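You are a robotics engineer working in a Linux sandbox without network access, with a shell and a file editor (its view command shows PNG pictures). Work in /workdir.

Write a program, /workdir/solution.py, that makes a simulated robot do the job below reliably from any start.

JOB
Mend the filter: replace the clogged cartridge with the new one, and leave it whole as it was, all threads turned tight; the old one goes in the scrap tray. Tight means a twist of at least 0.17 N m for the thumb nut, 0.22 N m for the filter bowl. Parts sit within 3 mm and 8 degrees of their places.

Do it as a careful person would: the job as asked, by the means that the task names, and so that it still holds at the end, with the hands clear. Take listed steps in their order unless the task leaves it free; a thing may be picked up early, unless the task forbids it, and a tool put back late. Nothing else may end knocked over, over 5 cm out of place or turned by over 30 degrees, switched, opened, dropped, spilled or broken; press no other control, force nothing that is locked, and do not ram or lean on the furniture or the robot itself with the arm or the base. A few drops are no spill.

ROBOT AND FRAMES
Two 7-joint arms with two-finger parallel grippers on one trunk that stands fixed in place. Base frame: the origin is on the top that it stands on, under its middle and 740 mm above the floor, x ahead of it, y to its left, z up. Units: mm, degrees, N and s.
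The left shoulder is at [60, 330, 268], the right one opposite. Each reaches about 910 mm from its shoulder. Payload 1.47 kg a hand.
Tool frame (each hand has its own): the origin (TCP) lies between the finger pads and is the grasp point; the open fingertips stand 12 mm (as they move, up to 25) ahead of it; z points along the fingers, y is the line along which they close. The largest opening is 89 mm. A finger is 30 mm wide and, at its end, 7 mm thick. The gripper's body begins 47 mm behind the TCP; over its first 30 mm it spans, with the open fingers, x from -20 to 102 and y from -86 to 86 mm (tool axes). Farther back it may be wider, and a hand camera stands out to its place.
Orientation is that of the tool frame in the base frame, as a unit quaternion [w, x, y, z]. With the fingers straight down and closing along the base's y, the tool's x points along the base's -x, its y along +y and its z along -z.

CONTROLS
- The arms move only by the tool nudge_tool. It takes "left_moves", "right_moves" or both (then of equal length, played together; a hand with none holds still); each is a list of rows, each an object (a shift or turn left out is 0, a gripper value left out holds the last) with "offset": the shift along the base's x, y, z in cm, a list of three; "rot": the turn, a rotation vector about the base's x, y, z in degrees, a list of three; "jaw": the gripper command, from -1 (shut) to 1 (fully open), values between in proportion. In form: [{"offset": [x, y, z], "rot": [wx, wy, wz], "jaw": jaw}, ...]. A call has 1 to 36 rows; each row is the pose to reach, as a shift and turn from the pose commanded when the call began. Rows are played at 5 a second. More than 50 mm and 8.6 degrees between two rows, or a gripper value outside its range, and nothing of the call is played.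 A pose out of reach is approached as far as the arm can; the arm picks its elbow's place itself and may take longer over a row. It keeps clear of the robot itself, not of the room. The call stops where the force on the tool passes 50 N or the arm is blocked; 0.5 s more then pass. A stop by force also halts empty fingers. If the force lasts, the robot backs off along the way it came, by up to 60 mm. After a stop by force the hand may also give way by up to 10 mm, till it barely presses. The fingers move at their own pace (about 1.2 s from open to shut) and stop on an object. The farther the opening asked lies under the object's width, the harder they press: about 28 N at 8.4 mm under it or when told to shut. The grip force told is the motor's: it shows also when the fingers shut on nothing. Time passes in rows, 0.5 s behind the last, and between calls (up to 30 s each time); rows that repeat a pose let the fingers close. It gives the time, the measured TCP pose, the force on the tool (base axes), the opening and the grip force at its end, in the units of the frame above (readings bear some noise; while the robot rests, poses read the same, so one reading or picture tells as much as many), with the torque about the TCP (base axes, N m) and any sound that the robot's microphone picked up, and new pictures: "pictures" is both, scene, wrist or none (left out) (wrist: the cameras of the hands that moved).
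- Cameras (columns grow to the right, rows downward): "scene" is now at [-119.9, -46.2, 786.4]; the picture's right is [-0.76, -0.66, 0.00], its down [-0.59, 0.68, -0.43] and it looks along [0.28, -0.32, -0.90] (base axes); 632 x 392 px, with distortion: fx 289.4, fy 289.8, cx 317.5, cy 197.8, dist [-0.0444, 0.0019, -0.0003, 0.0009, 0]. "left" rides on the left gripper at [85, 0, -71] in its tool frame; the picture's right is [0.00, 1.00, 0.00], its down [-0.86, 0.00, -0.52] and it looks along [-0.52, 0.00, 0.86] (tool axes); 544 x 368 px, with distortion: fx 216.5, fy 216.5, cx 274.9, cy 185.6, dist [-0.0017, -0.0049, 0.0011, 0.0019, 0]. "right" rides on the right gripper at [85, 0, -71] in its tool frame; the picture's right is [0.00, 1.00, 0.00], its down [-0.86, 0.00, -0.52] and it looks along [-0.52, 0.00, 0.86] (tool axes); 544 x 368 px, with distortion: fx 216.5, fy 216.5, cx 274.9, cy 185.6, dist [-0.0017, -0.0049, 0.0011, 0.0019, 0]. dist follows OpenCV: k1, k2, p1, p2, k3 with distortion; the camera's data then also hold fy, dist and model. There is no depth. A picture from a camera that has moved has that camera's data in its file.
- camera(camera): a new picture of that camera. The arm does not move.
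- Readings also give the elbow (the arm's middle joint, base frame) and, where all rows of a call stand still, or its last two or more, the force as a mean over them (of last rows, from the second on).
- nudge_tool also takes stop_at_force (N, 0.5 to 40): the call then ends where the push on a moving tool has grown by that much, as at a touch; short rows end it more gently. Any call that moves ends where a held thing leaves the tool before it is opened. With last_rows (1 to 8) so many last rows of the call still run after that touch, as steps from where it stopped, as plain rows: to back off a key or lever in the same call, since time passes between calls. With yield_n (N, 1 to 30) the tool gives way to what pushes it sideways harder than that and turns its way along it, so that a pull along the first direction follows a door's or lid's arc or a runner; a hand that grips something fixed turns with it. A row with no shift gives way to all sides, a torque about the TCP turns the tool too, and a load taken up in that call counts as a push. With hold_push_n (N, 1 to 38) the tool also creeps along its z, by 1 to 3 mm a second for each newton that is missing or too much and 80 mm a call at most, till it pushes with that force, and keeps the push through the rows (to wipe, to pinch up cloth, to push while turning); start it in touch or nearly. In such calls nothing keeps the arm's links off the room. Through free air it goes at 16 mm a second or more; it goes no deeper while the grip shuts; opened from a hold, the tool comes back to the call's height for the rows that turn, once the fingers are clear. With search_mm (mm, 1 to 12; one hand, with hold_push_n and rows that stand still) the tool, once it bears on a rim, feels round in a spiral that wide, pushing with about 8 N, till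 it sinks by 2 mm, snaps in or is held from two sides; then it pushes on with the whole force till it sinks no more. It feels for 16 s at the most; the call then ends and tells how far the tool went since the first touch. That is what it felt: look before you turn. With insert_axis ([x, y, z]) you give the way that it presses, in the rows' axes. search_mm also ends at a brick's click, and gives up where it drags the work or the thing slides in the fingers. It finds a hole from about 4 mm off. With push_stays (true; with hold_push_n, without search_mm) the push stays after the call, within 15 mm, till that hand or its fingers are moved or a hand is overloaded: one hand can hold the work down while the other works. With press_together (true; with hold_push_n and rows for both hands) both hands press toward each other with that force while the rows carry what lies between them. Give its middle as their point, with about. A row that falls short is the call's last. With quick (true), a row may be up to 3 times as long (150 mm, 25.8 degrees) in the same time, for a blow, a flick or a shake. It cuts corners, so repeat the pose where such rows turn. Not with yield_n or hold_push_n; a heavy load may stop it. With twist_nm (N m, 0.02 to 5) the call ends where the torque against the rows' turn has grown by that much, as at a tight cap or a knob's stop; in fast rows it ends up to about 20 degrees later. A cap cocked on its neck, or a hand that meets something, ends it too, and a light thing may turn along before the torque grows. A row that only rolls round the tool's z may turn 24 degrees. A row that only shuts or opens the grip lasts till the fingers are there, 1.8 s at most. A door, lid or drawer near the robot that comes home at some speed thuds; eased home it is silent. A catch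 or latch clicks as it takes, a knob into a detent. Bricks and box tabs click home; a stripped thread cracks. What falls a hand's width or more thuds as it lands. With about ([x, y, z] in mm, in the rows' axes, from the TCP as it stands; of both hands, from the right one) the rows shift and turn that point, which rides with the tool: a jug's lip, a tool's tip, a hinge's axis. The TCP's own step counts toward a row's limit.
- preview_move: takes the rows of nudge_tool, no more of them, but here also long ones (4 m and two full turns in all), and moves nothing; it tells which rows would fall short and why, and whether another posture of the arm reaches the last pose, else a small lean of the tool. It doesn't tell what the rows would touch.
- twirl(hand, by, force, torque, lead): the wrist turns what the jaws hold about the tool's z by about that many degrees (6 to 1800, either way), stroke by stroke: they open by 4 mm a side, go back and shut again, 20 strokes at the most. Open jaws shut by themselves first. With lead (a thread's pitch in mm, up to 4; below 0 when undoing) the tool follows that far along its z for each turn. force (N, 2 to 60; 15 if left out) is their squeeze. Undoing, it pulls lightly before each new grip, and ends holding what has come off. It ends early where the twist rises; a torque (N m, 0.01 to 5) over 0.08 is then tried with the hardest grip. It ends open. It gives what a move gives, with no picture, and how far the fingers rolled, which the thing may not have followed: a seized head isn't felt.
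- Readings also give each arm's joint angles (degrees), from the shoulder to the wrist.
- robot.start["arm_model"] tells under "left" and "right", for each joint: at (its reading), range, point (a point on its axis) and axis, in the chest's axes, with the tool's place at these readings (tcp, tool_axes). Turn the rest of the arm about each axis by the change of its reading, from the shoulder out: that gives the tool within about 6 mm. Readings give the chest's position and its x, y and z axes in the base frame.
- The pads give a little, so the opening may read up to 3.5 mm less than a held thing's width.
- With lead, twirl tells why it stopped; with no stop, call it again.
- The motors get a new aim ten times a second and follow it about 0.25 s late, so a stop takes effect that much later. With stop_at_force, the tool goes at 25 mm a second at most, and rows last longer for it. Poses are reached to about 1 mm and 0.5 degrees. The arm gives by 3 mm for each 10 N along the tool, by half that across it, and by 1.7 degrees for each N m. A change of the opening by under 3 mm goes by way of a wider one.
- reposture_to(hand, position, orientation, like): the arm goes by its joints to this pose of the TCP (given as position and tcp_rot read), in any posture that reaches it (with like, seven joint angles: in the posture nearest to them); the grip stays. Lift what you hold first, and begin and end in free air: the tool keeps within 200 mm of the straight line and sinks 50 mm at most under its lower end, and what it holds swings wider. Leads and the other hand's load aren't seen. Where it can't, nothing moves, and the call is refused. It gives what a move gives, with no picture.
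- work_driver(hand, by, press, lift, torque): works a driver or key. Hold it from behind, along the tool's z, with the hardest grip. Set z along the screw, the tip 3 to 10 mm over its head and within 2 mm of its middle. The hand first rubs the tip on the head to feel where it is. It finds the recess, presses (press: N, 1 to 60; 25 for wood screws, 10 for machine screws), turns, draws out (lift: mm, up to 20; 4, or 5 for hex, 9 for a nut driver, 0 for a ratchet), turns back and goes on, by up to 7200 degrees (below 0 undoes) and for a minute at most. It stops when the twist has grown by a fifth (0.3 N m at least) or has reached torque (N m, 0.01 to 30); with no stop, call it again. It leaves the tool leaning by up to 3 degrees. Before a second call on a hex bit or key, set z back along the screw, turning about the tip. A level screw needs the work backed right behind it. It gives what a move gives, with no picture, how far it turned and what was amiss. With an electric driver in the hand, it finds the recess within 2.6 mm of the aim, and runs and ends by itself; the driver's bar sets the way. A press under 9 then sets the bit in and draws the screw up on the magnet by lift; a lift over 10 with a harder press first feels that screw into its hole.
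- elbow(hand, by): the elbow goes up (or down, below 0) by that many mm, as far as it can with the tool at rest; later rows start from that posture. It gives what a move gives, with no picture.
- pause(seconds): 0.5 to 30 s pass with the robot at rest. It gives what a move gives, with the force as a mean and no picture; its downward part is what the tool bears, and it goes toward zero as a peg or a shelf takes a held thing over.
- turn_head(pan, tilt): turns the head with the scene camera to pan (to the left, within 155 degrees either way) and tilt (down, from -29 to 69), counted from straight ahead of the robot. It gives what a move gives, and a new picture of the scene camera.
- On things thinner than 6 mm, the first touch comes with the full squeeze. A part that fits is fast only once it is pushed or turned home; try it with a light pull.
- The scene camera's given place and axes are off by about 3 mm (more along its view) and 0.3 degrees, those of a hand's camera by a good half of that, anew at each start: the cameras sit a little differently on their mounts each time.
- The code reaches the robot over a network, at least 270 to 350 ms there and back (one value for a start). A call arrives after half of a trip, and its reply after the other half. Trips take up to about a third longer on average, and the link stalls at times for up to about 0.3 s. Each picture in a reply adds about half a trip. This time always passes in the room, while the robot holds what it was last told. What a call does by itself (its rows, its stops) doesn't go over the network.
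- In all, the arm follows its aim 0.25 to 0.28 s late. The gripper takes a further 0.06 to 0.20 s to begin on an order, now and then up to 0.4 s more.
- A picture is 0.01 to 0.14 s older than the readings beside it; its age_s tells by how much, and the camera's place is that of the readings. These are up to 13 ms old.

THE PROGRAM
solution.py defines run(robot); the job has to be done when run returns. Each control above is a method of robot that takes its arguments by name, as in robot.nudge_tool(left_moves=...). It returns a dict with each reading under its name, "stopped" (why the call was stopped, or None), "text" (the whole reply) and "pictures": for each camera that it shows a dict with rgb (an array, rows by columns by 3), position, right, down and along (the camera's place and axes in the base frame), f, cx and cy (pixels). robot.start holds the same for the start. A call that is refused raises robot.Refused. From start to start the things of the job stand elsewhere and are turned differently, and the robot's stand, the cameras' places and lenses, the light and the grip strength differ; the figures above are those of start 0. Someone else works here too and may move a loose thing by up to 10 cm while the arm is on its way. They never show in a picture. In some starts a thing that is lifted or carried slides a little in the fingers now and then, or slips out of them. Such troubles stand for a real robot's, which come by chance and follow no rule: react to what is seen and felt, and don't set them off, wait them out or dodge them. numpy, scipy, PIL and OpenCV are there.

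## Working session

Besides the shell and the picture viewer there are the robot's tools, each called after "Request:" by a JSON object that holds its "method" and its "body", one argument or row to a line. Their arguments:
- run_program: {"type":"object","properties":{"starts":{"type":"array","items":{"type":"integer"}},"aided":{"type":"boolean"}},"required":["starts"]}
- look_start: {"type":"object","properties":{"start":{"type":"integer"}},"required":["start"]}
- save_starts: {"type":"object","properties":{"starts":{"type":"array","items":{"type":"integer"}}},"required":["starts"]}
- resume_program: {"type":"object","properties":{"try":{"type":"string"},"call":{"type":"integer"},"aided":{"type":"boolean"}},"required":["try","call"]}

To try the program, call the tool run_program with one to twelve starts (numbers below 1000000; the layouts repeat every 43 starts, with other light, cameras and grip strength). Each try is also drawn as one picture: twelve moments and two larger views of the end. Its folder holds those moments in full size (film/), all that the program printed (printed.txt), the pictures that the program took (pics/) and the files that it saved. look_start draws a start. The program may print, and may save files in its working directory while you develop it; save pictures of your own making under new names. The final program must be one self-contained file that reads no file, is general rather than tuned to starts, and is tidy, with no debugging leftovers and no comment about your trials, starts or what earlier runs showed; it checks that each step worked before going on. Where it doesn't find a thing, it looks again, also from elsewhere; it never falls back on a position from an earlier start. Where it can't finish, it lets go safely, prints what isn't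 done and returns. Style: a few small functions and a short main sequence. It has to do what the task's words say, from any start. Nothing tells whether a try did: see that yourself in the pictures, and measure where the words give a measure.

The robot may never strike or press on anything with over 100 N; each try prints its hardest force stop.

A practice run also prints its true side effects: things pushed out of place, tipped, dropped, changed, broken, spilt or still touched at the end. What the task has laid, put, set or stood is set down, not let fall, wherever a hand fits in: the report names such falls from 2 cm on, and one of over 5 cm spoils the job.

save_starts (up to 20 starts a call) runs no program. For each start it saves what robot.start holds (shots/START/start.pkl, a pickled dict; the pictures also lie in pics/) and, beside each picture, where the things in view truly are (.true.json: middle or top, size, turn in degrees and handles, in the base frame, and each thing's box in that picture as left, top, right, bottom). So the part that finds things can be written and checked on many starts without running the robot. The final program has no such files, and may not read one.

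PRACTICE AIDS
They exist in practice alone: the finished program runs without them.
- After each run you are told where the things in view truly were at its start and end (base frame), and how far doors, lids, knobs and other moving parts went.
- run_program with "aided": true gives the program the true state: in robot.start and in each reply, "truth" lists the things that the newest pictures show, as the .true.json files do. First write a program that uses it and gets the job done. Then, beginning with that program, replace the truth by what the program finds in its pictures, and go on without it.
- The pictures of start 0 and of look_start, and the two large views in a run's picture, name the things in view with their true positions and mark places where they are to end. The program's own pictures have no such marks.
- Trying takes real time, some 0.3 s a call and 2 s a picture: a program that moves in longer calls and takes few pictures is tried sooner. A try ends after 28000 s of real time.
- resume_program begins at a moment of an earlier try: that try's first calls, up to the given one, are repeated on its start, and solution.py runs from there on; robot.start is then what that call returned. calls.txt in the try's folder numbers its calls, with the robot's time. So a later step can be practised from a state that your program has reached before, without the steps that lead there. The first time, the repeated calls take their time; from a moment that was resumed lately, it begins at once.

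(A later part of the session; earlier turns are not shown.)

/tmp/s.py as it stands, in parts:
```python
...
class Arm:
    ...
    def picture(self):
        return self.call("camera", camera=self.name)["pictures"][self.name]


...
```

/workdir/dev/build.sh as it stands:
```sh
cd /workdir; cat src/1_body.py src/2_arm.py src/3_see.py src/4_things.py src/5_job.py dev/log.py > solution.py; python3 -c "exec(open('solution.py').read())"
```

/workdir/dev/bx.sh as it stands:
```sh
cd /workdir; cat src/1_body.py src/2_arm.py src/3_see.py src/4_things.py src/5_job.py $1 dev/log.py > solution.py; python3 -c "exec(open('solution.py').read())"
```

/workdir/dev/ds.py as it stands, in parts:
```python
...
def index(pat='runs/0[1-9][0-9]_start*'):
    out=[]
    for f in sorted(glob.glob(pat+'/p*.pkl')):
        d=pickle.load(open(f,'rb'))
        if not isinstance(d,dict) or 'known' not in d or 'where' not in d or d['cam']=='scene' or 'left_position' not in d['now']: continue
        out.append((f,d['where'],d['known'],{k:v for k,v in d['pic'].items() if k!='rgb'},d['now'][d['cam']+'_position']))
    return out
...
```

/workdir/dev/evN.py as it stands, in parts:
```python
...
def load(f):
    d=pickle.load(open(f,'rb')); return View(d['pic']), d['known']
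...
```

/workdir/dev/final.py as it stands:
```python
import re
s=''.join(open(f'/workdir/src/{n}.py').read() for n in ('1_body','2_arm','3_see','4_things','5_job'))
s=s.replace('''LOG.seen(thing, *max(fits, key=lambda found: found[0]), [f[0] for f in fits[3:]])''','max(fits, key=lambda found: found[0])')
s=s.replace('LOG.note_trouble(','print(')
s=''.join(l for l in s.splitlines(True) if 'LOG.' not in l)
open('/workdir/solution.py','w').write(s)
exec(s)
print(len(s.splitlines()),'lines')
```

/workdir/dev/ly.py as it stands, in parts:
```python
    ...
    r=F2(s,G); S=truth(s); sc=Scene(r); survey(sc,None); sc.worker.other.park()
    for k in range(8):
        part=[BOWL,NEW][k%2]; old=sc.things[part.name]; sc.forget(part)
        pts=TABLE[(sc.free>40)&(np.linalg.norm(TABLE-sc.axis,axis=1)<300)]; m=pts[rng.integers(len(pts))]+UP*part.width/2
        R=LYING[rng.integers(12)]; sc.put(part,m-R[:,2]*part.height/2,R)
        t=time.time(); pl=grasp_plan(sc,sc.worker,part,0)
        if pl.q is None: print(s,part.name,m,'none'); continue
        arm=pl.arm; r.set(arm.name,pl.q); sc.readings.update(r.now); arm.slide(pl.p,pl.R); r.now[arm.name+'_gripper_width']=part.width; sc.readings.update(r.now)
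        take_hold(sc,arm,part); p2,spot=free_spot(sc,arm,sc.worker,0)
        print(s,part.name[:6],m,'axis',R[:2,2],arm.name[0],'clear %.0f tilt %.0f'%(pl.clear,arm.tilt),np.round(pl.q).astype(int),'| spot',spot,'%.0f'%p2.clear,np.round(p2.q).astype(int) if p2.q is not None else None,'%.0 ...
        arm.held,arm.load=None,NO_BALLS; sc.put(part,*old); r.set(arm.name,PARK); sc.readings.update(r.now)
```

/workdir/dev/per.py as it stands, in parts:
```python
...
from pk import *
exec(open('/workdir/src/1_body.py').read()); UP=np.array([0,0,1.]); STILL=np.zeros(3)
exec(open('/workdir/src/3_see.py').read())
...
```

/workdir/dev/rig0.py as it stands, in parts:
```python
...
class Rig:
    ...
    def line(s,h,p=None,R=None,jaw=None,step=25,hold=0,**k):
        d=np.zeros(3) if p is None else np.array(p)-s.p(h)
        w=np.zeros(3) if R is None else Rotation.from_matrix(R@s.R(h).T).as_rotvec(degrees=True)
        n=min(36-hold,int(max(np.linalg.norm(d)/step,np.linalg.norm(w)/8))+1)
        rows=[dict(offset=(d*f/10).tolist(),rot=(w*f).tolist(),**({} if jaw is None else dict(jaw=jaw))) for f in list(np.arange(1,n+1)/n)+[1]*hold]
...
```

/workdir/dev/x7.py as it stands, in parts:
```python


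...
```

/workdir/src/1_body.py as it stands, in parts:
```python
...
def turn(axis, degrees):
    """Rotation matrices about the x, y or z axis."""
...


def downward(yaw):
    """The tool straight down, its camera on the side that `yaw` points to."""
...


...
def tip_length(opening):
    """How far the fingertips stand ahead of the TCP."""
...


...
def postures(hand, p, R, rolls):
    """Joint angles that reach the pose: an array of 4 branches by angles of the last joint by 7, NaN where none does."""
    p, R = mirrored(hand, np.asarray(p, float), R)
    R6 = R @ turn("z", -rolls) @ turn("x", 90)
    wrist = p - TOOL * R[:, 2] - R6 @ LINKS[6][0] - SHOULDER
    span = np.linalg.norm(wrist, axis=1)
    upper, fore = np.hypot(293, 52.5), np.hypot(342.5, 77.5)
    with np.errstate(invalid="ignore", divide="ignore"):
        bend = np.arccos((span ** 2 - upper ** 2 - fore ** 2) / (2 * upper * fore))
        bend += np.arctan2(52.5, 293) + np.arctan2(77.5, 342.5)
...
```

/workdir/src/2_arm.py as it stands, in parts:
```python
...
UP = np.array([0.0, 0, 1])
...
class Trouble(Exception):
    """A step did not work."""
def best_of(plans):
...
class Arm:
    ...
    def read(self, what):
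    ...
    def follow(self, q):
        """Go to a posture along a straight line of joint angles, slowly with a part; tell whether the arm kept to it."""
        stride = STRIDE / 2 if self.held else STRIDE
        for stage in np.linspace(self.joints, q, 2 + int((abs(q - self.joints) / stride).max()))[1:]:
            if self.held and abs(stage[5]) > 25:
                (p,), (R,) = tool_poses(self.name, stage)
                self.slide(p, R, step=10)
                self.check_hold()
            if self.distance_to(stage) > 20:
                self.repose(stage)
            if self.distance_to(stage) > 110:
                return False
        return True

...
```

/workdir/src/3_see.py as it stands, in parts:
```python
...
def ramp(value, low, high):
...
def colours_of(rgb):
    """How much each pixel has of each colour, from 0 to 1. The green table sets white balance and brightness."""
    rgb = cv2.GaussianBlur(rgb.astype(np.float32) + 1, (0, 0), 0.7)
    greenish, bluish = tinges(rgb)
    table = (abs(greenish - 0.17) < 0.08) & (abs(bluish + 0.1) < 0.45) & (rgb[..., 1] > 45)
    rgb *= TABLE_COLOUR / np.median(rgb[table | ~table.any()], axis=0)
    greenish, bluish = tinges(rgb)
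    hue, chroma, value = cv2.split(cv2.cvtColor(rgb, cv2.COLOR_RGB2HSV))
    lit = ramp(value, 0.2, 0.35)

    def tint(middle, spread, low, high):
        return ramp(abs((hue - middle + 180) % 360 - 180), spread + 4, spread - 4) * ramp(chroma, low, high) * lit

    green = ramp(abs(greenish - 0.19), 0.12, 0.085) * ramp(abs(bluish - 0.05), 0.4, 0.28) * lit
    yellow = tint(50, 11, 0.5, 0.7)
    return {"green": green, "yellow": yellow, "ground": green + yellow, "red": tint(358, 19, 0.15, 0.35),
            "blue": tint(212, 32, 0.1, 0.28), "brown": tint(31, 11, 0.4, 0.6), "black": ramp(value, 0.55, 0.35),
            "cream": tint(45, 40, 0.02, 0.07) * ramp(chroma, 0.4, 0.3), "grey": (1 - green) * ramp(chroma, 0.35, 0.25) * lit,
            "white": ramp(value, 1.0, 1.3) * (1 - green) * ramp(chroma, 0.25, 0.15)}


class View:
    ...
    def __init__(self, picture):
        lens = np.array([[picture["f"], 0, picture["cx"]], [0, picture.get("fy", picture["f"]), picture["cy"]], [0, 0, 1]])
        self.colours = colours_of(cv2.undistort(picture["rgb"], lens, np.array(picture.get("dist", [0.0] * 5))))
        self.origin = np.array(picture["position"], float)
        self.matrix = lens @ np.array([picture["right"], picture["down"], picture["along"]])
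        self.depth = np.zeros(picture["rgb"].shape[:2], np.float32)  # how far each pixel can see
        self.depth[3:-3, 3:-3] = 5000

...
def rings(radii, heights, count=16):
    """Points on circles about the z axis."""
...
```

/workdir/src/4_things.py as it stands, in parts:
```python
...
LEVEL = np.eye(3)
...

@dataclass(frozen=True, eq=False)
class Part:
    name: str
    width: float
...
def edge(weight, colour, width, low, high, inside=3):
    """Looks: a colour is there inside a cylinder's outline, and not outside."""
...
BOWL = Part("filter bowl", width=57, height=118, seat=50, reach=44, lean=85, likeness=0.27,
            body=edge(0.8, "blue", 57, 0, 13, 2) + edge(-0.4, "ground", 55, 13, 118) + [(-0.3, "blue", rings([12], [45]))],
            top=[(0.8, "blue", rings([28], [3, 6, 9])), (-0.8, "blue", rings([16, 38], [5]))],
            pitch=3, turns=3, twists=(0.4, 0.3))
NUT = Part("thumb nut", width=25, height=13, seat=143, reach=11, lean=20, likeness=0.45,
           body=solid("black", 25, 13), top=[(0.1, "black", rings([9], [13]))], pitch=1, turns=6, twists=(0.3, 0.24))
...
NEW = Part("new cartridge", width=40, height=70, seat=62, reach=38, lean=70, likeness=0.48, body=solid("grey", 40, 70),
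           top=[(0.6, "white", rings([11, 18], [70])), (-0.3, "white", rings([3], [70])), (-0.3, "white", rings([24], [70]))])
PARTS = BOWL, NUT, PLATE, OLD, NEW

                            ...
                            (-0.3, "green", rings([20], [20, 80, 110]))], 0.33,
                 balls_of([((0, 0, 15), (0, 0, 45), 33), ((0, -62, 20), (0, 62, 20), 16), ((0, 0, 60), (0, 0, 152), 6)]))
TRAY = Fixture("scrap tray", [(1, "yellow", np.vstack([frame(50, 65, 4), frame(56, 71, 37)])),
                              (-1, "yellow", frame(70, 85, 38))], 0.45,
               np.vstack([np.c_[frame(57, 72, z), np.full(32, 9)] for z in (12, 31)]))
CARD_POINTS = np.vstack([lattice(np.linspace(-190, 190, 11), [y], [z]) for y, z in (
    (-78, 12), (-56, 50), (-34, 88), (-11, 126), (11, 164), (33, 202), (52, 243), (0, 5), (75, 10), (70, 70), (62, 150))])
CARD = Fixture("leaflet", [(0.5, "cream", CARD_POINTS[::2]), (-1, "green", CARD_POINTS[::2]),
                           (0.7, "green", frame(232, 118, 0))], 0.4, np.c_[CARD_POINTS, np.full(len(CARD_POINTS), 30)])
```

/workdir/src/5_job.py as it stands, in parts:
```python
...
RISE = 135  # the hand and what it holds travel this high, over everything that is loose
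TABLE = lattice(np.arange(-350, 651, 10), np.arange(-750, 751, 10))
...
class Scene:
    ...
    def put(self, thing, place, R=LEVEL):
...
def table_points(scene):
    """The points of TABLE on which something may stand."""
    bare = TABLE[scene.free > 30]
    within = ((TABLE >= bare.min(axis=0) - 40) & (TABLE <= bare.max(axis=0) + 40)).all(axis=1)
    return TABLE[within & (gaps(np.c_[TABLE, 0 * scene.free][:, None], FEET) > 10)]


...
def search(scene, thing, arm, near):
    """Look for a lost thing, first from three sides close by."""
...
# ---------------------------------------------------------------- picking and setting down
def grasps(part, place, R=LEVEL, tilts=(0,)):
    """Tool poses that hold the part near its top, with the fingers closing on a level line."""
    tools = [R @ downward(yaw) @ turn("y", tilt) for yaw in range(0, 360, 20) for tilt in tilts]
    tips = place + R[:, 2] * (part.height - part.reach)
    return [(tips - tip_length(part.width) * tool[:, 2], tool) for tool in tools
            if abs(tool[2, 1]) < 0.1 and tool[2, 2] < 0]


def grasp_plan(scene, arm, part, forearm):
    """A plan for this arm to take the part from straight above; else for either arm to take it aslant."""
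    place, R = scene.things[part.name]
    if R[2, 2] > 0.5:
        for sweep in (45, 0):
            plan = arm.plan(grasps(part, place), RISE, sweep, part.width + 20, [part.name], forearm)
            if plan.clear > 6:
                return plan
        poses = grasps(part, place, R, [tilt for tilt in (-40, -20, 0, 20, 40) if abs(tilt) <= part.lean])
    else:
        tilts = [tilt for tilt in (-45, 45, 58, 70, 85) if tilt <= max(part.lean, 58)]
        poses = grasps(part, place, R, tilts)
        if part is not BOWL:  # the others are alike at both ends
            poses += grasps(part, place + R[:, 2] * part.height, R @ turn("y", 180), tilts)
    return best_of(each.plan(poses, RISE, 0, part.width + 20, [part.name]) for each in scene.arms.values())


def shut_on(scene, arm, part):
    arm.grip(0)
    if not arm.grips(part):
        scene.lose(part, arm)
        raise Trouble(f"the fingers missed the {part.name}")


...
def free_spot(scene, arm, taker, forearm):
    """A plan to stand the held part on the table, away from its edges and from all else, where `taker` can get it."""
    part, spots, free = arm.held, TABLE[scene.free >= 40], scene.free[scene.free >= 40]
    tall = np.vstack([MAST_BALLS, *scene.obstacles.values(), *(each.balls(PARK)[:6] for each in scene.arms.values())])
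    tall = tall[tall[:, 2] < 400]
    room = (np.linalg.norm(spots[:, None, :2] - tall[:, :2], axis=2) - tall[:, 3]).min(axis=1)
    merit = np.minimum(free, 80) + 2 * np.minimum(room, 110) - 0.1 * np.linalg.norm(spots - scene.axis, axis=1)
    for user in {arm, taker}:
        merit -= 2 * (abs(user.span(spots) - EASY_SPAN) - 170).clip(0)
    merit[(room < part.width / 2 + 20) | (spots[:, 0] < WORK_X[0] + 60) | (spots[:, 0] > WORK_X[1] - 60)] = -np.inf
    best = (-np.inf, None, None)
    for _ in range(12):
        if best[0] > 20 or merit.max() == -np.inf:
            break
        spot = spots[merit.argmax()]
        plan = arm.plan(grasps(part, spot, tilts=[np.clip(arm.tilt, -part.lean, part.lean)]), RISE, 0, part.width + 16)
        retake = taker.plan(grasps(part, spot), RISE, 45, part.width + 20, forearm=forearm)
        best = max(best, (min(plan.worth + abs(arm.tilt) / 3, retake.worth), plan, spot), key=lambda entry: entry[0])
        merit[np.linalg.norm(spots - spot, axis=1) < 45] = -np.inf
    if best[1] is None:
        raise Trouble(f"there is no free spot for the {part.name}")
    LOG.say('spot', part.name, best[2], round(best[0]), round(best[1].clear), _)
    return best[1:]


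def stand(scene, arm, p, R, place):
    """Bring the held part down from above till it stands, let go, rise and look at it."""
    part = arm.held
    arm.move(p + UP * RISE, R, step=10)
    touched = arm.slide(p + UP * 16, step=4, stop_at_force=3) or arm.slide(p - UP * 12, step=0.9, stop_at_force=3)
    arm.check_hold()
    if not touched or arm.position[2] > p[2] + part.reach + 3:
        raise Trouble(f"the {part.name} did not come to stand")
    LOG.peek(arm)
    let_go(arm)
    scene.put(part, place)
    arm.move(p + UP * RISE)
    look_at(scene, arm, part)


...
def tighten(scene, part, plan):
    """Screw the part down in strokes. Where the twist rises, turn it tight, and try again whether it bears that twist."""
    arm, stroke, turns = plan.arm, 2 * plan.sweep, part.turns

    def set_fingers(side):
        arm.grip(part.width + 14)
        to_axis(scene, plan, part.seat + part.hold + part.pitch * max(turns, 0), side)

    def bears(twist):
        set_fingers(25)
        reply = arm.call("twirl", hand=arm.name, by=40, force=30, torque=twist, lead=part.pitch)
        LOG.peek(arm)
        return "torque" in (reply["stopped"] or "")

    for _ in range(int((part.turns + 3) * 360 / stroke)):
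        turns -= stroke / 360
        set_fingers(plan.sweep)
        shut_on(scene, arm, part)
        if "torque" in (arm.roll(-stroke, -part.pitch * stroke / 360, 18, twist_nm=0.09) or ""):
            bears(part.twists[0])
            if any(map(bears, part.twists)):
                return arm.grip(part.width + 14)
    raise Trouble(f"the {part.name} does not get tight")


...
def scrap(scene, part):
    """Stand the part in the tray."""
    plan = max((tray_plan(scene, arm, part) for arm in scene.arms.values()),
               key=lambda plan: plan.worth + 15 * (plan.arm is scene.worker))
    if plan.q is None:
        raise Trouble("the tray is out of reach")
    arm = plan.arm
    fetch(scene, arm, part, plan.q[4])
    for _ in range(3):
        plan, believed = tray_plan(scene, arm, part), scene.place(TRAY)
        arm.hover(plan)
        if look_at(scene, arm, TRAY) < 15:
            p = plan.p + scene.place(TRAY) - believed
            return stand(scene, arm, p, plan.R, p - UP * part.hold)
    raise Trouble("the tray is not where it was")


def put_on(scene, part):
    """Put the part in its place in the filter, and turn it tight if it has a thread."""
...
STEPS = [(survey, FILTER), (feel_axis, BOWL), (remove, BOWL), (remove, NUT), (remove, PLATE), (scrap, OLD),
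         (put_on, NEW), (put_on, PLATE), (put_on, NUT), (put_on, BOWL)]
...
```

```bash
cd /workdir; export OMP_NUM_THREADS=1; python3 - <<'E'
s=open('src/5_job.py').read()
a=s.index('def grasps('); b=s.index('def shut_on(')
s=s[:a]+'''def grasps(part, place, R=LEVEL, tilts=(0,)):
    """Tool poses that hold the part near its top, with the fingers closing on a level line."""
    tools = [(R @ downward(yaw) @ turn("y", tilt), 4 * (abs(tilt) > 60)) for yaw in range(0, 360, 20) for tilt in tilts]
    tips = place + R[:, 2] * (part.height - part.reach)
    return [(tips - (tip_length(part.width) - deeper) * tool[:, 2], tool) for tool, deeper in tools
            if abs(tool[2, 1]) < 0.1 and tool[2, 2] < 0]


def grasp_plan(scene, arm, part, forearm):
    """The plainest way to take the part that has room: by this arm from straight above, else by either arm aslant."""
    place, R = scene.things[part.name]
    ends, plans = [(place, R)], []
    if R[2, 2] > 0.5:
        for sweep in (45, 0):
            plan = arm.plan(grasps(part, place), RISE, sweep, part.width + 20, [part.name], forearm)
            if plan.clear > 6:
                return plan
        choices = [[tilt for tilt in (-40, -20, 0, 20, 40) if abs(tilt) <= part.lean]]
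    else:
        choices = [[tilt for tilt in (-45, 45, 58, 70, 85) if tilt <= max(part.lean, 58)], [-85, -70, 70, 85]]
        if part is not BOWL:  # the others are alike at both ends
            ends.append((place + R[:, 2] * part.height, R @ turn("y", 180)))
    for tilts in choices:
        poses = [pose for end in ends for pose in grasps(part, *end, tilts)]
        plans += [each.plan(poses, RISE, 0, part.width + 20, [part.name]) for each in scene.arms.values()]
        if best_of(plans).clear > 6:
            break
    return best_of(plans)


'''+s[b:]
s=s.replace('''    best = (-np.inf, None, None)
    for _ in range(12):''','''    best, lean = (-np.inf, None, None), max(part.lean, abs(arm.tilt) - 45)  # a low part falls flat from 45 degrees
    for _ in range(12):''').replace('np.clip(arm.tilt, -part.lean, part.lean)','np.clip(arm.tilt, -lean, lean)')
s=s.replace('arm.position[2] > p[2] + part.reach + 3:','arm.position[2] > p[2] + max(part.reach, 15) + 3:')
s=s.replace('''            return stand(scene, arm, p, plan.R, p - UP * part.hold)
    raise''','''            stand(scene, arm, p, plan.R, p - UP * part.hold)
            if (abs(scene.place(part) - scene.place(TRAY)) > TRAY_INSIDE).any():
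                raise Trouble(f"the {part.name} is not in the tray")
            return
    raise''')
open('src/5_job.py','w').write(s)
s=open('src/4_things.py').read()
s=s.replace('''

@dataclass''','''TRAY_INSIDE = (50, 65, 30)  # how far the inside of the tray reaches from the middle of its floor


@dataclass''',1)
open('src/4_things.py','w').write(s)
s=open('dev/ly.py').read()
s=s.replace('part=[BOWL,NEW][k%2]','part=[BOWL,NEW,NUT][k%3]').replace('range(8)','range(12)').replace('(sc.free>40)','(sc.free>(part.height/2 if part is not NUT else 5))')
s=s.replace("print(s,part.name[:6],m,'axis',R[:2,2],arm.name[0],'clear %.0f tilt %.0f'%(pl.clear,arm.tilt),np.round(pl.q).astype(int),'| spot',spot,'%.0f'%p2.clear,np.round(p2.q).astype(int) if p2.q is not None else None,'%.0fs'%(time.time()-t))","print(part.name[:3],'c%.0f t%.0f s%.0f'%(pl.clear,arm.tilt,p2.clear),m[:2] if pl.clear<0 else '',end=' | ')").replace("if pl.q is None: print(s,part.name,m,'none'); continue","if pl.q is None: print(s,part.name,m,'none'); sc.put(part,*old); continue")
open('dev/ly.py','w').write(s)
E
sed -n 1,8p src/4_things.py | tail -4; sed -n 8,12p src/4_things.py; sh dev/build.sh; (timeout 560 python3 dev/ly.py 0 3 > /tmp/a.txt 2>&1 &  timeout 560 python3 dev/ly.py 12 19 > /tmp/b.txt 2>&1; wait); cat /tmp/a.txt; echo; cat /tmp/b.txt
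```

```text
# pictures that agree with them by less than its `likeness` do not show it.
LEVEL = np.eye(3)
ROD = 157  # the height of the filter's rod
BASE_PLATE = (55, 105, 5)  # how far the grey plate under the filter reaches from its axis
BASE_PLATE = (55, 105, 5)  # how far the grey plate under the filter reaches from its axis
TRAY_INSIDE = (50, 65, 30)  # how far the inside of the tray reaches from the middle of its floor


@dataclass(frozen=True, eq=False)
fil c17 t-85 s-26  | new c-20 t-70 s-39 [ 110. -220.] | thu c7 t58 s32  | fil c29 t85 s18  | new c-50 t45 s28 [-120.   10.] | thu c19 t-45 s31  | fil c11 t85 s18  | new c9 t70 s6  | thu c23 t-45 s32  | fil c-72 t-85 s-26 [-140.   20.] | new c34 t70 s6  | thu c21 t58 s32  | fil c68 t85 s18  | new c28 t70 s6  | thu c22 t70 s24  | fil c-18 t-85 s-26 [130. -60.] | new c-15 t58 s12 [380.  80.] | thu c-12 t-45 s31 [110. 440.] | fil c52 t85 s18  | new c21 t-45 s18  | thu c22 t-45 s32  | fil c-13 t58 s23 [  0. 450.] | new c50 t70 s6  | thu c1 t58 s26  | 
fil c-4 t-85 s-26 [140. -60.] | new c55 t70 s6  | thu c6 t-45 s23  | fil c63 t70 s23  | new c30 t85 s4  | thu c29 t58 s32  | fil c42 t58 s23  | new c-16 t45 s28 [ -10. -400.] | thu c16 t58 s32  | fil c-6 t-85 s-26 [-100. -330.] | new c55 t70 s6  | thu c29 t58 s32  | fil c-37 t-70 s2 [ 370. -340.] | new c29 t70 s6  | thu c15 t85 s34  | fil c-19 t-85 s-26 [150.  30.] | new c55 t70 s6  | thu c-7 t-85 s0 [160.  50.] | fil c-58 t85 s18 [ 400. -340.] | new c13 t58 s28  | thu c-14 t45 s32 [ -30. -360.] | fil c-6 t58 s23 [110.  60.] | new c35 t58 s28  | thu c-10 t45 s32 [  30. -430.] | 
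```

```bash
cd /workdir; sed -i 's/\[-85, -70, 70, 85\]\]/[70, 85]]/' src/5_job.py; sh dev/bx.sh dev/x7.py
```

```text
(no output)
```

Request:
{"method": "resume_program", "body": {
  "try": "runs/033_start54",
  "call": 385,
  "aided": true
}}

```text
start 54: the program ran to its end; ended at 1440 s after 222 calls; force stops 0; side effects: none; picture: runs/035_start54/film.png
truly, at the start (base frame, mm): new cartridge middle [101.0, -153.0, 35.0], turned -53.0 degrees; seal plate middle [0.0, -170.0, 137.0], turned 90.0 degrees; thumb nut middle [0.0, -170.0, 149.0], turned 90.0 degrees; filter bowl middle [0.0, -170.0, 109.0], turned 90.0 degrees; clogged cartridge middle [0.0, -170.0, 97.0], turned 90.0 degrees; scrap tray top [0.0, -500.0, 4.0], turned 90.0 degrees
truly, at the end (base frame, mm): new cartridge middle [1.0, -170.0, 97.0], turned -119.0 degrees; seal plate middle [0.0, -170.0, 137.0], turned 81.0 degrees; thumb nut middle [0.0, -170.0, 149.0], turned -132.0 degrees; filter bowl middle [-129.0, -221.0, 59.0], turned -39.0 degrees; clogged cartridge middle [0.0, -499.0, 39.0], turned -85.0 degrees; scrap tray top [0.0, -500.0, 4.0], turned 90.0 degrees; leaflet middle [-173.0, 148.0, 133.0], turned 86.0 degrees; scrap tray middle [0.0, -500.0, 20.0], turned 90.0 degrees
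True
```

```bash
cd /workdir; grep "TROUBLE\|^fetch\|^spot\|^seen\|in hand\|<stand" runs/035_start54/log.txt | cut -c1-150
```

```text
seen leaflet 0.78 [-174.8  157.     0. ]   err [-1.8  9. ] tilt 0 
seen thumb nut 0.59 [ 75.6 -99.4  12.5] lying [53. 59.] err [-2.4 -0.4] tilt 90 
fetch thumb nut left 5.2 0 [ 65.6  13.6  25.1 109.9  -6.8  78.    0. ]
seen thumb nut 0.74 [  75.2 -100.4   12.5] lying  err [-2.8 -1.4] tilt 90 
   in hand thumb nut [ 2.4  0.  -0.7] tilt 90
spot thumb nut [ 140. -140.    0.] 46 35 1
56 t1048 l slide<move<stand<set_aside [ 148.8 -147.2  159.7] yaw140 tilt25 F [-0.2  0.4 -0.9] Tz 0.0 w 25.0 27.4 q      [30.0, -340.0]
57 t1055 l slide<stand<set_aside<fetch [ 148.3 -146.7   40.1] yaw140 tilt25 F [ 0.2 -0.3 -0.1] Tz -0.02 w 25.0 28.1 q   {'stop_at_force': 3}   [70.0, 
58 t1059 l slide<stand<set_aside<fetch [ 148.3 -146.6   29.4] yaw140 tilt26 F [0.  0.1 0.3] Tz -0.04 w 24.6 28.4 q   {'stop_at_force': 3} STOP 15 (lef
59 camera left peek<stand<set_aside<fetch thumb(140,-139,13 y63 t45)
   in hand thumb nut [ 3.1  0.6 -0.7] tilt 45
60 t1061 l grip<let_go<stand<set_aside [ 148.3 -146.6   29.4] yaw140 tilt26 F [-0. -0.  0.] Tz 0.0 w 40.3 0.0 q      [60.0, -350.0]
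61 t1064 l slide<move<stand<set_aside [ 147.5 -147.7  159.4] yaw140 tilt26 F [-0.7 -0.4 -0.3] Tz 0.0 w 40.3 0.1 q      [30.0, -340.0]
62 camera left view<look_at<stand<set_aside thumb(145,-144,7 y67 t0)
seen thumb nut 0.72 [ 143.5 -142.5    6.5]   err [-1.5  1.5] tilt 0 
fetch thumb nut left 40.8 45 [ 39.8   8.2  41.4 120.8  -6.8  53.2  45. ]
seen thumb nut 0.77 [ 143.5 -145.     6.5]   err [-1.5 -1. ] tilt 0 
   in hand thumb nut [1.1 0.4 0.3] tilt 0
TROUBLE the thumb nut is not in the left hand
seen thumb nut 0.84 [ 112.5 -137.5    6.5]  [84. 59.] err [-1.5 -0.5] tilt 0 
fetch thumb nut left 25.5 45 [ 65.7   4.8  18.2 123.   -1.9  52.5  85. ]
seen thumb nut 0.78 [ 114.1 -138.1    6.5]   err [ 0.1 -1.1] tilt 0 
   in hand thumb nut [-0.1  0.6  0.1] tilt 0
   in hand thumb nut [-0.5 -0.1 -0.9] tilt 1
   in hand thumb nut [-0.1  0.1 -0.6] tilt 0
   in hand thumb nut [-0.2 -0.1 -1.1] tilt 0
```

```bash
cd /workdir; python3 - <<'E'
s=open('src/1_body.py').read()
if not s.startswith('"""'):
    s='''"""Mend the filter: take off bowl, nut and plate, swap the cartridge, and put all back tight.

The hand cameras find the things by colour and outline; touch finds the filter's axis, the seats and the twist.
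The job itself is the list STEPS at the end.
"""
'''+s
open('src/1_body.py','w').write(s)
s=open('src/5_job.py').read()
s=s.replace('''    bare = TABLE[scene.free > 30]
''','''    bare = TABLE[scene.free > 30]
    if not len(bare):
        raise Trouble("the table is not in sight")
''')
open('src/5_job.py','w').write(s)
E
python3 dev/final.py; awk 'length>120{print FILENAME": "FNR": "length}' src/*.py; python3 -m pyflakes solution.py 2>&1 | head; python3 - <<'E'
import ast,re
src=open('/workdir/solution.py').read(); t=ast.parse(src)
names=[n.name for n in ast.walk(t) if isinstance(n,(ast.FunctionDef,ast.ClassDef))]+[x.id for n in t.body if isinstance(n,ast.Assign) for x in n.targets if isinstance(x,ast.Name)]
print([n for n in names if len(re.findall(r'\b'+n+r'\b',src))<2]); print([l for l in src.splitlines() if re.search(r'open\(|LOG|truth|pickle|trial|start \d',l)])
E
```

```text
1166 lines
src/1_body.py: 112: 121
src/2_arm.py: 205: 121
src/3_see.py: 39: 125
src/3_see.py: 47: 123
src/4_things.py: 57: 123
src/4_things.py: 67: 126
src/4_things.py: 74: 121
src/4_things.py: 79: 122
src/5_job.py: 401: 122
python3.13: No module named pyflakes
['run']
[]
```

```bash
cd /workdir; python3 - <<'E'
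def sub(f,*pairs):
    s=open(f).read()
    for a,b in pairs:
        assert a in s,a
        s=s.replace(a,b)
    open(f,'w').write(s)
sub('src/1_body.py',('Joint angles that reach the pose: an array of 4 branches by angles of the last joint by 7, NaN where none does.','Joint angles that reach the pose: 4 branches by angles of the last joint by 7, NaN where none does.'))
sub('src/2_arm.py',('Go to a posture along a straight line of joint angles, slowly with a part; tell whether the arm kept to it.','Go to a posture in a straight line of joint angles, slowly with a part; tell whether the arm kept to it.'))
sub('src/3_see.py',('''ramp(chroma, 0.4, 0.3), "grey": (1 - green) * ramp(chroma, 0.35, 0.25) * lit,
''','''ramp(chroma, 0.4, 0.3),
            "grey": (1 - green) * ramp(chroma, 0.35, 0.25) * lit,
'''),('''        lens = np.array([[picture["f"], 0, picture["cx"]], [0, picture.get("fy", picture["f"]), picture["cy"]], [0, 0, 1]])
''','''        fx, fy = picture["f"], picture.get("fy", picture["f"])
        lens = np.array([[fx, 0, picture["cx"]], [0, fy, picture["cy"]], [0, 0, 1]])
'''))
sub('src/4_things.py',('''edge(-0.4, "ground", 55, 13, 118) + [(-0.3''','''edge(-0.4, "ground", 55, 13, 118)
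            + [(-0.3'''),('''(-0.3, "white", rings([3], [70])), (-0.3''','''(-0.3, "white", rings([3], [70])),
                (-0.3'''),('''((0, -62, 20), (0, 62, 20), 16), ((0''','''((0, -62, 20), (0, 62, 20), 16),
                           ((0'''),('''(33, 202), (52, 243), (0, 5), (75''','''(33, 202), (52, 243),
    (0, 5), (75'''))
sub('src/5_job.py',('Screw the part down in strokes. Where the twist rises, turn it tight, and try again whether it bears that twist.','Screw the part down in strokes. Where the twist rises, turn it tight, then test that it bears that twist.'))
E
python3 dev/final.py; awk 'length>120' solution.py; rm -rf src_bak3; cp -r src src_bak3; cp solution.py dev/final_v1.py
```

```text
1172 lines
```

Request:
{"method": "run_program", "body": {
  "starts": [30,31,32,33,34,35,36,37,38,39]
}}

```text
start 30: the program ran to its end; ended at 1148 s after 474 calls; force stops 0; side effects: none; picture: runs/036_start30/film.png
truly, at the start (base frame, mm): new cartridge middle [279.0, -206.0, 35.0], turned -108.0 degrees; seal plate middle [150.0, -180.0, 137.0], turned -90.0 degrees; thumb nut middle [150.0, -180.0, 149.0], turned -90.0 degrees; filter bowl middle [150.0, -180.0, 109.0], turned -90.0 degrees; clogged cartridge middle [150.0, -180.0, 97.0], turned -90.0 degrees; scrap tray top [150.0, 150.0, 4.0], turned -90.0 degrees; leaflet middle [289.0, -489.0, 133.0], turned -102.0 degrees
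truly, at the end (base frame, mm): new cartridge middle [151.0, -180.0, 97.0], turned -147.0 degrees; seal plate middle [150.0, -181.0, 137.0], turned -115.0 degrees; thumb nut middle [150.0, -180.0, 149.0], turned 1.0 degrees; filter bowl middle [150.0, -180.0, 109.0], turned 96.0 degrees; clogged cartridge middle [168.0, 120.0, 39.0], turned -70.0 degrees; scrap tray top [150.0, 150.0, 4.0], turned -90.0 degrees
The filter is mended.

start 31: the program ran to its end; ended at 1420 s after 590 calls; force stops 0; side effects: none; picture: runs/036_start31/film.png
truly, at the start (base frame, mm): new cartridge middle [119.0, 46.0, 35.0], turned -42.0 degrees; seal plate middle [100.0, 170.0, 137.0], turned -90.0 degrees; thumb nut middle [100.0, 170.0, 149.0], turned -90.0 degrees; filter bowl middle [100.0, 170.0, 109.0], turned -90.0 degrees; clogged cartridge middle [100.0, 170.0, 97.0], turned -90.0 degrees; scrap tray top [100.0, 500.0, 4.0], turned -90.0 degrees; leaflet middle [331.0, -124.0, 133.0], turned -72.0 degrees; scrap tray middle [100.0, 500.0, 20.0], turned -90.0 degrees
truly, at the end (base frame, mm): new cartridge middle [100.0, 170.0, 97.0], turned 32.0 degrees; seal plate middle [100.0, 169.0, 137.0], turned -35.0 degrees; thumb nut middle [100.0, 170.0, 149.0], turned 168.0 degrees; filter bowl middle [100.0, 170.0, 109.0], turned 35.0 degrees; clogged cartridge middle [100.0, 496.0, 39.0], turned -76.0 degrees; scrap tray top [100.0, 500.0, 4.0], turned -90.0 degrees
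The filter is mended.

start 32: the program ran to its end; ended at 1475 s after 578 calls; force stops 0; side effects: none; picture: runs/036_start32/film.png
truly, at the start (base frame, mm): new cartridge middle [183.0, -309.0, 35.0], turned -115.0 degrees; seal plate middle [150.0, -180.0, 137.0], turned -90.0 degrees; thumb nut middle [150.0, -180.0, 149.0], turned -90.0 degrees; filter bowl middle [150.0, -180.0, 109.0], turned -90.0 degrees; clogged cartridge middle [150.0, -180.0, 97.0], turned -90.0 degrees; scrap tray top [150.0, 150.0, 4.0], turned -90.0 degrees; leaflet middle [382.0, -405.0, 133.0], turned -99.0 degrees
truly, at the end (base frame, mm): new cartridge middle [150.0, -180.0, 97.0], turned 121.0 degrees; seal plate middle [150.0, -179.0, 137.0], turned -55.0 degrees; thumb nut middle [150.0, -180.0, 149.0], turned -11.0 degrees; filter bowl middle [150.0, -180.0, 109.0], turned 107.0 degrees; clogged cartridge middle [169.0, 121.0, 39.0], turned -4.0 degrees; scrap tray top [150.0, 150.0, 4.0], turned -90.0 degrees
Trouble: the clogged cartridge is not in the right hand.
The filter is mended.

start 33: the program ran to its end; ended at 1380 s after 579 calls; force stops 0; side effects: none; picture: runs/036_start33/film.png
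truly, at the start (base frame, mm): new cartridge middle [168.0, 58.0, 35.0], turned -176.0 degrees; seal plate middle [50.0, -170.0, 137.0], turned 90.0 degrees; thumb nut middle [50.0, -170.0, 149.0], turned 90.0 degrees; filter bowl middle [50.0, -170.0, 109.0], turned 90.0 degrees; clogged cartridge middle [50.0, -170.0, 97.0], turned 90.0 degrees; scrap tray top [50.0, -500.0, 4.0], turned 90.0 degrees
truly, at the end (base frame, mm): new cartridge middle [50.0, -170.0, 97.0], turned 179.0 degrees; seal plate middle [50.0, -171.0, 137.0], turned 165.0 degrees; thumb nut middle [50.0, -170.0, 149.0], turned 103.0 degrees; filter bowl middle [50.0, -170.0, 109.0], turned 36.0 degrees; clogged cartridge middle [51.0, -499.0, 39.0], turned -35.0 degrees; scrap tray top [50.0, -500.0, 4.0], turned 90.0 degrees
The filter is mended.

start 34: the program ran to its end; ended at 1432 s after 542 calls; force stops 0; side effects: none; picture: runs/036_start34/film.png
truly, at the start (base frame, mm): new cartridge middle [93.0, -92.0, 35.0], turned 4.0 degrees; seal plate middle [0.0, -170.0, 137.0], turned 90.0 degrees; thumb nut middle [0.0, -170.0, 149.0], turned 90.0 degrees; filter bowl middle [0.0, -170.0, 109.0], turned 90.0 degrees; clogged cartridge middle [0.0, -170.0, 97.0], turned 90.0 degrees
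truly, at the end (base frame, mm): new cartridge middle [0.0, -170.0, 97.0], turned 25.0 degrees; seal plate middle [1.0, -170.0, 137.0], turned 9.0 degrees; thumb nut middle [0.0, -170.0, 149.0], turned 95.0 degrees; filter bowl middle [0.0, -170.0, 109.0], turned 72.0 degrees; clogged cartridge middle [-2.0, -500.0, 39.0], turned -118.0 degrees
Trouble: the left arm finds no clear way.
The filter is mended.

start 35: the program ran to its end; ended at 1412 s after 544 calls; force stops 0; side effects: none; picture: runs/036_start35/film.png
truly, at the start (base frame, mm): new cartridge middle [190.0, -6.0, 35.0], turned -40.0 degrees; seal plate middle [50.0, -170.0, 137.0], turned 90.0 degrees; thumb nut middle [50.0, -170.0, 149.0], turned 90.0 degrees; filter bowl middle [50.0, -170.0, 109.0], turned 90.0 degrees; clogged cartridge middle [50.0, -170.0, 97.0], turned 90.0 degrees; scrap tray top [50.0, -500.0, 4.0], turned 90.0 degrees
truly, at the end (base frame, mm): new cartridge middle [50.0, -170.0, 97.0], turned -23.0 degrees; seal plate middle [49.0, -171.0, 137.0], turned 85.0 degrees; thumb nut middle [50.0, -170.0, 149.0], turned 64.0 degrees; filter bowl middle [50.0, -170.0, 109.0], turned 69.0 degrees; clogged cartridge middle [50.0, -502.0, 39.0], turned -55.0 degrees; scrap tray top [50.0, -500.0, 4.0], turned 90.0 degrees
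The filter is mended.

start 36: the program ran to its end; ended at 1737 s after 650 calls; force stops 0; side effects: none; picture: runs/036_start36/film.png
truly, at the start (base frame, mm): new cartridge middle [98.0, -61.0, 35.0], turned -38.0 degrees; seal plate middle [100.0, 170.0, 137.0], turned -90.0 degrees; thumb nut middle [100.0, 170.0, 149.0], turned -90.0 degrees; filter bowl middle [100.0, 170.0, 109.0], turned -90.0 degrees; clogged cartridge middle [100.0, 170.0, 97.0], turned -90.0 degrees; leaflet middle [310.0, -27.0, 133.0], turned -75.0 degrees; scrap tray middle [100.0, 500.0, 20.0], turned -90.0 degrees
truly, at the end (base frame, mm): new cartridge middle [100.0, 170.0, 97.0], turned 31.0 degrees; seal plate middle [100.0, 171.0, 137.0], turned -98.0 degrees; thumb nut middle [100.0, 170.0, 149.0], turned -155.0 degrees; filter bowl middle [100.0, 170.0, 109.0], turned 32.0 degrees; clogged cartridge middle [100.0, 502.0, 39.0], turned -88.0 degrees
Trouble: the seal plate is not in the right hand.
Trouble: the new cartridge does not go onto the filter.
The filter is mended.

start 37: the program ran to its end; ended at 1591 s after 659 calls; force stops 0; side effects: none; picture: runs/036_start37/film.png
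truly, at the start (base frame, mm): new cartridge middle [47.0, 132.0, 35.0], turned 151.0 degrees; seal plate middle [150.0, 220.0, 137.0], turned -90.0 degrees; thumb nut middle [150.0, 220.0, 149.0], turned -90.0 degrees; filter bowl middle [150.0, 220.0, 109.0], turned -90.0 degrees; clogged cartridge middle [150.0, 220.0, 97.0], turned -90.0 degrees; scrap tray top [150.0, 550.0, 4.0], turned -90.0 degrees; leaflet middle [328.0, -82.0, 133.0], turned -81.0 degrees
truly, at the end (base frame, mm): new cartridge middle [150.0, 221.0, 97.0], turned 64.0 degrees; seal plate middle [149.0, 220.0, 137.0], turned -94.0 degrees; thumb nut middle [150.0, 220.0, 149.0], turned 117.0 degrees; filter bowl middle [150.0, 220.0, 109.0], turned -155.0 degrees; clogged cartridge middle [148.0, 550.0, 39.0], turned 4.0 degrees
Trouble: the right hand stopped 7 mm short (stopped in row 2 (right hand): the arm was blocked (forearm on something outside); the commanded pose is now the measured one).
The filter is mended.

start 38: the program ran to its end; ended at 1251 s after 512 calls; force stops 0; side effects: none; picture: runs/036_start38/film.png
truly, at the start (base frame, mm): new cartridge middle [275.0, -387.0, 35.0], turned -154.0 degrees; seal plate middle [150.0, -180.0, 137.0], turned -90.0 degrees; thumb nut middle [150.0, -180.0, 149.0], turned -90.0 degrees; filter bowl middle [150.0, -180.0, 109.0], turned -90.0 degrees; clogged cartridge middle [150.0, -180.0, 97.0], turned -90.0 degrees; scrap tray top [150.0, 150.0, 4.0], turned -90.0 degrees; leaflet middle [460.0, -459.0, 133.0], turned -78.0 degrees; scrap tray middle [150.0, 150.0, 20.0], turned -90.0 degrees
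truly, at the end (base frame, mm): new cartridge middle [150.0, -181.0, 97.0], turned -159.0 degrees; seal plate middle [151.0, -181.0, 137.0], turned -93.0 degrees; thumb nut middle [150.0, -180.0, 149.0], turned 32.0 degrees; filter bowl middle [150.0, -180.0, 109.0], turned 41.0 degrees; clogged cartridge middle [166.0, 117.0, 39.0], turned -69.0 degrees; scrap tray top [150.0, 150.0, 4.0], turned -90.0 degrees
The filter is mended.

start 39: the program ran to its end; ended at 1405 s after 567 calls; force stops 0; side effects: none; picture: runs/036_start39/film.png
truly, at the start (base frame, mm): new cartridge middle [118.0, 13.0, 35.0], turned -154.0 degrees; seal plate middle [100.0, -170.0, 137.0], turned 90.0 degrees; thumb nut middle [100.0, -170.0, 149.0], turned 90.0 degrees; filter bowl middle [100.0, -170.0, 109.0], turned 90.0 degrees; clogged cartridge middle [100.0, -170.0, 97.0], turned 90.0 degrees
truly, at the end (base frame, mm): new cartridge middle [100.0, -170.0, 97.0], turned -176.0 degrees; seal plate middle [101.0, -170.0, 137.0], turned 65.0 degrees; thumb nut middle [100.0, -170.0, 149.0], turned -122.0 degrees; filter bowl middle [100.0, -170.0, 109.0], turned -109.0 degrees; clogged cartridge middle [99.0, -499.0, 39.0], turned 25.0 degrees; scrap tray top [100.0, -500.0, 4.0], turned 90.0 degrees
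The filter is mended.
```

View /workdir/runs/036_start37/film.png

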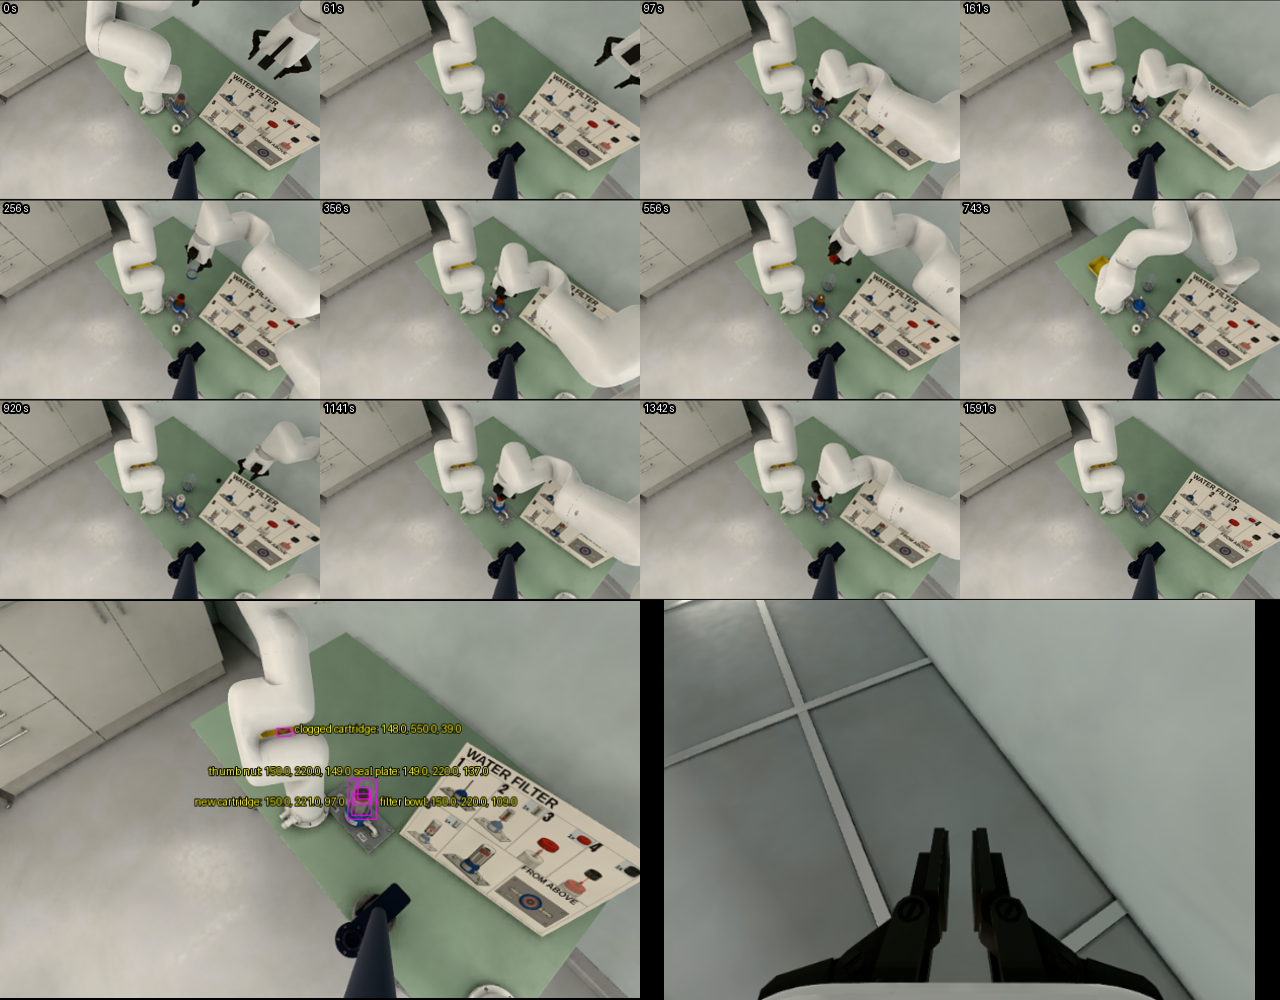

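```bash
cd /workdir; ls runs/036_start37 runs/036_start37/pics | head -30; cat runs/036_start37/printed.txt | cut -c1-200; grep -v "nudge_tool$\|reposture_to$\|camera$" runs/036_start37/calls.txt | head; ls runs/036_start37/pics | wc -l; cat runs/036_start37/pics/$(ls runs/036_start37/pics | grep json | sed -n 5p) | head -c 700
```

```text
runs/036_start37:
calls.txt
film
film.png
pics
printed.txt
solution.py

runs/036_start37/pics:
000_left.json
000_left.png
000_right.json
000_right.png
000_scene.json
000_scene.png
009_left.json
009_left.png
014_left.json
014_left.png
025_right.json
025_right.png
029_right.json
029_right.png
038_right.json
038_right.png
147_right.json
147_right.png
154_right.json
154_right.png
274_right.json
Trouble: the right hand stopped 7 mm short (stopped in row 2 (right hand): the arm was blocked (forearm on something outside); the commanded pose is now the measured one).
The filter is mended.
550 1325.5 s twirl
554 1342.1 s twirl
645 1552.1 s twirl
649 1568.7 s twirl
48
{"position": [443.4, 130.9, 521.2], "right": [0.0006, -1.0, -0.0034], "down": [-0.8552, -0.0023, 0.5183], "along": [-0.5182, 0.0026, -0.8552], "f": 216.5, "cx": 274.9, "cy": 185.6, "fy": 216.5, "dist": [-0.0017, -0.0049, 0.0011, 0.0019, 0], "model": "radial", "age_s": 0.022}
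```

```bash
cd /workdir; sh dev/build.sh; for f in $(ls runs/036_start37/pics/*.json | sed -n '9,22p'); do echo -n "$(basename $f .json) "; python3 -c "import json;print(json.load(open('$f'))['position'],end='; ')"; done
```

```text
147_right [363.9, 280.5, 301.4]; 154_right [364.3, 279.6, 302.3]; 274_right [539.0, 220.1, 233.0]; 281_right [538.4, 219.4, 234.2]; 303_right [569.1, 61.0, 232.9]; 309_right [569.5, 62.4, 232.9]; 331_right [569.8, -27.7, 262.7]; 338_right [569.0, -28.2, 262.2]; 348_left [564.1, 33.8, 263.1]; 372_left [74.3, 580.4, 265.8]; 379_left [67.6, 579.1, 265.6]; 392_right [3.2, 211.2, 262.1]; 421_right [566.3, 124.7, 232.6]; 447_right [497.7, 269.2, 233.9]; 
```

Request:
{"method": "run_program", "body": {
  "starts": [37,80,34,36],
  "aided": true
}}

```text
start 37: the program ran to its end; ended at 1516 s after 666 calls; force stops 0; side effects: none; picture: runs/037_start37/film.png
truly, at the start (base frame, mm): new cartridge middle [47.0, 132.0, 35.0], turned 151.0 degrees; seal plate middle [150.0, 220.0, 137.0], turned -90.0 degrees; thumb nut middle [150.0, 220.0, 149.0], turned -90.0 degrees; filter bowl middle [150.0, 220.0, 109.0], turned -90.0 degrees; clogged cartridge middle [150.0, 220.0, 97.0], turned -90.0 degrees; scrap tray top [150.0, 550.0, 4.0], turned -90.0 degrees; leaflet middle [328.0, -82.0, 133.0], turned -81.0 degrees
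truly, at the end (base frame, mm): new cartridge middle [150.0, 221.0, 97.0], turned 87.0 degrees; seal plate middle [150.0, 220.0, 137.0], turned -115.0 degrees; thumb nut middle [150.0, 220.0, 149.0], turned -65.0 degrees; filter bowl middle [150.0, 220.0, 109.0], turned -142.0 degrees; clogged cartridge middle [147.0, 548.0, 39.0], turned -155.0 degrees
The filter is mended.

start 80: the program ran to its end; ended at 1561 s after 676 calls; force stops 0; side effects: none; picture: runs/037_start80/film.png
truly, at the start (base frame, mm): new cartridge middle [47.0, 132.0, 35.0], turned 151.0 degrees; seal plate middle [150.0, 220.0, 137.0], turned -90.0 degrees; thumb nut middle [150.0, 220.0, 149.0], turned -90.0 degrees; filter bowl middle [150.0, 220.0, 109.0], turned -90.0 degrees; clogged cartridge middle [150.0, 220.0, 97.0], turned -90.0 degrees; leaflet middle [328.0, -82.0, 133.0], turned -81.0 degrees
truly, at the end (base frame, mm): new cartridge middle [150.0, 220.0, 97.0], turned 87.0 degrees; seal plate middle [150.0, 221.0, 137.0], turned 85.0 degrees; thumb nut middle [150.0, 220.0, 149.0], turned 43.0 degrees; filter bowl middle [150.0, 220.0, 109.0], turned -66.0 degrees; clogged cartridge middle [152.0, 551.0, 39.0], turned -74.0 degrees
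The filter is mended.

start 34: the program ran to its end; ended at 1394 s after 582 calls; force stops 0; side effects: none; picture: runs/037_start34/film.png
truly, at the start (base frame, mm): new cartridge middle [93.0, -92.0, 35.0], turned 4.0 degrees; seal plate middle [0.0, -170.0, 137.0], turned 90.0 degrees; thumb nut middle [0.0, -170.0, 149.0], turned 90.0 degrees; filter bowl middle [0.0, -170.0, 109.0], turned 90.0 degrees; clogged cartridge middle [0.0, -170.0, 97.0], turned 90.0 degrees
truly, at the end (base frame, mm): new cartridge middle [0.0, -170.0, 97.0], turned 25.0 degrees; seal plate middle [1.0, -169.0, 137.0], turned 64.0 degrees; thumb nut middle [0.0, -170.0, 149.0], turned 91.0 degrees; filter bowl middle [0.0, -170.0, 109.0], turned 72.0 degrees; clogged cartridge middle [0.0, -501.0, 39.0], turned -76.0 degrees; scrap tray top [0.0, -500.0, 4.0], turned 90.0 degrees
The filter is mended.

start 36: the program ran to its end; ended at 1598 s after 645 calls; force stops 0; side effects: none; picture: runs/037_start36/film.png
truly, at the start (base frame, mm): new cartridge middle [98.0, -61.0, 35.0], turned -38.0 degrees; seal plate middle [100.0, 170.0, 137.0], turned -90.0 degrees; thumb nut middle [100.0, 170.0, 149.0], turned -90.0 degrees; filter bowl middle [100.0, 170.0, 109.0], turned -90.0 degrees; clogged cartridge middle [100.0, 170.0, 97.0], turned -90.0 degrees; leaflet middle [310.0, -27.0, 133.0], turned -75.0 degrees; scrap tray middle [100.0, 500.0, 20.0], turned -90.0 degrees
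truly, at the end (base frame, mm): new cartridge middle [100.0, 170.0, 97.0], turned -37.0 degrees; seal plate middle [101.0, 170.0, 137.0], turned -70.0 degrees; thumb nut middle [100.0, 170.0, 149.0], turned -140.0 degrees; filter bowl middle [100.0, 170.0, 109.0], turned -22.0 degrees; clogged cartridge middle [101.0, 502.0, 39.0], turned -75.0 degrees
The filter is mended.
```

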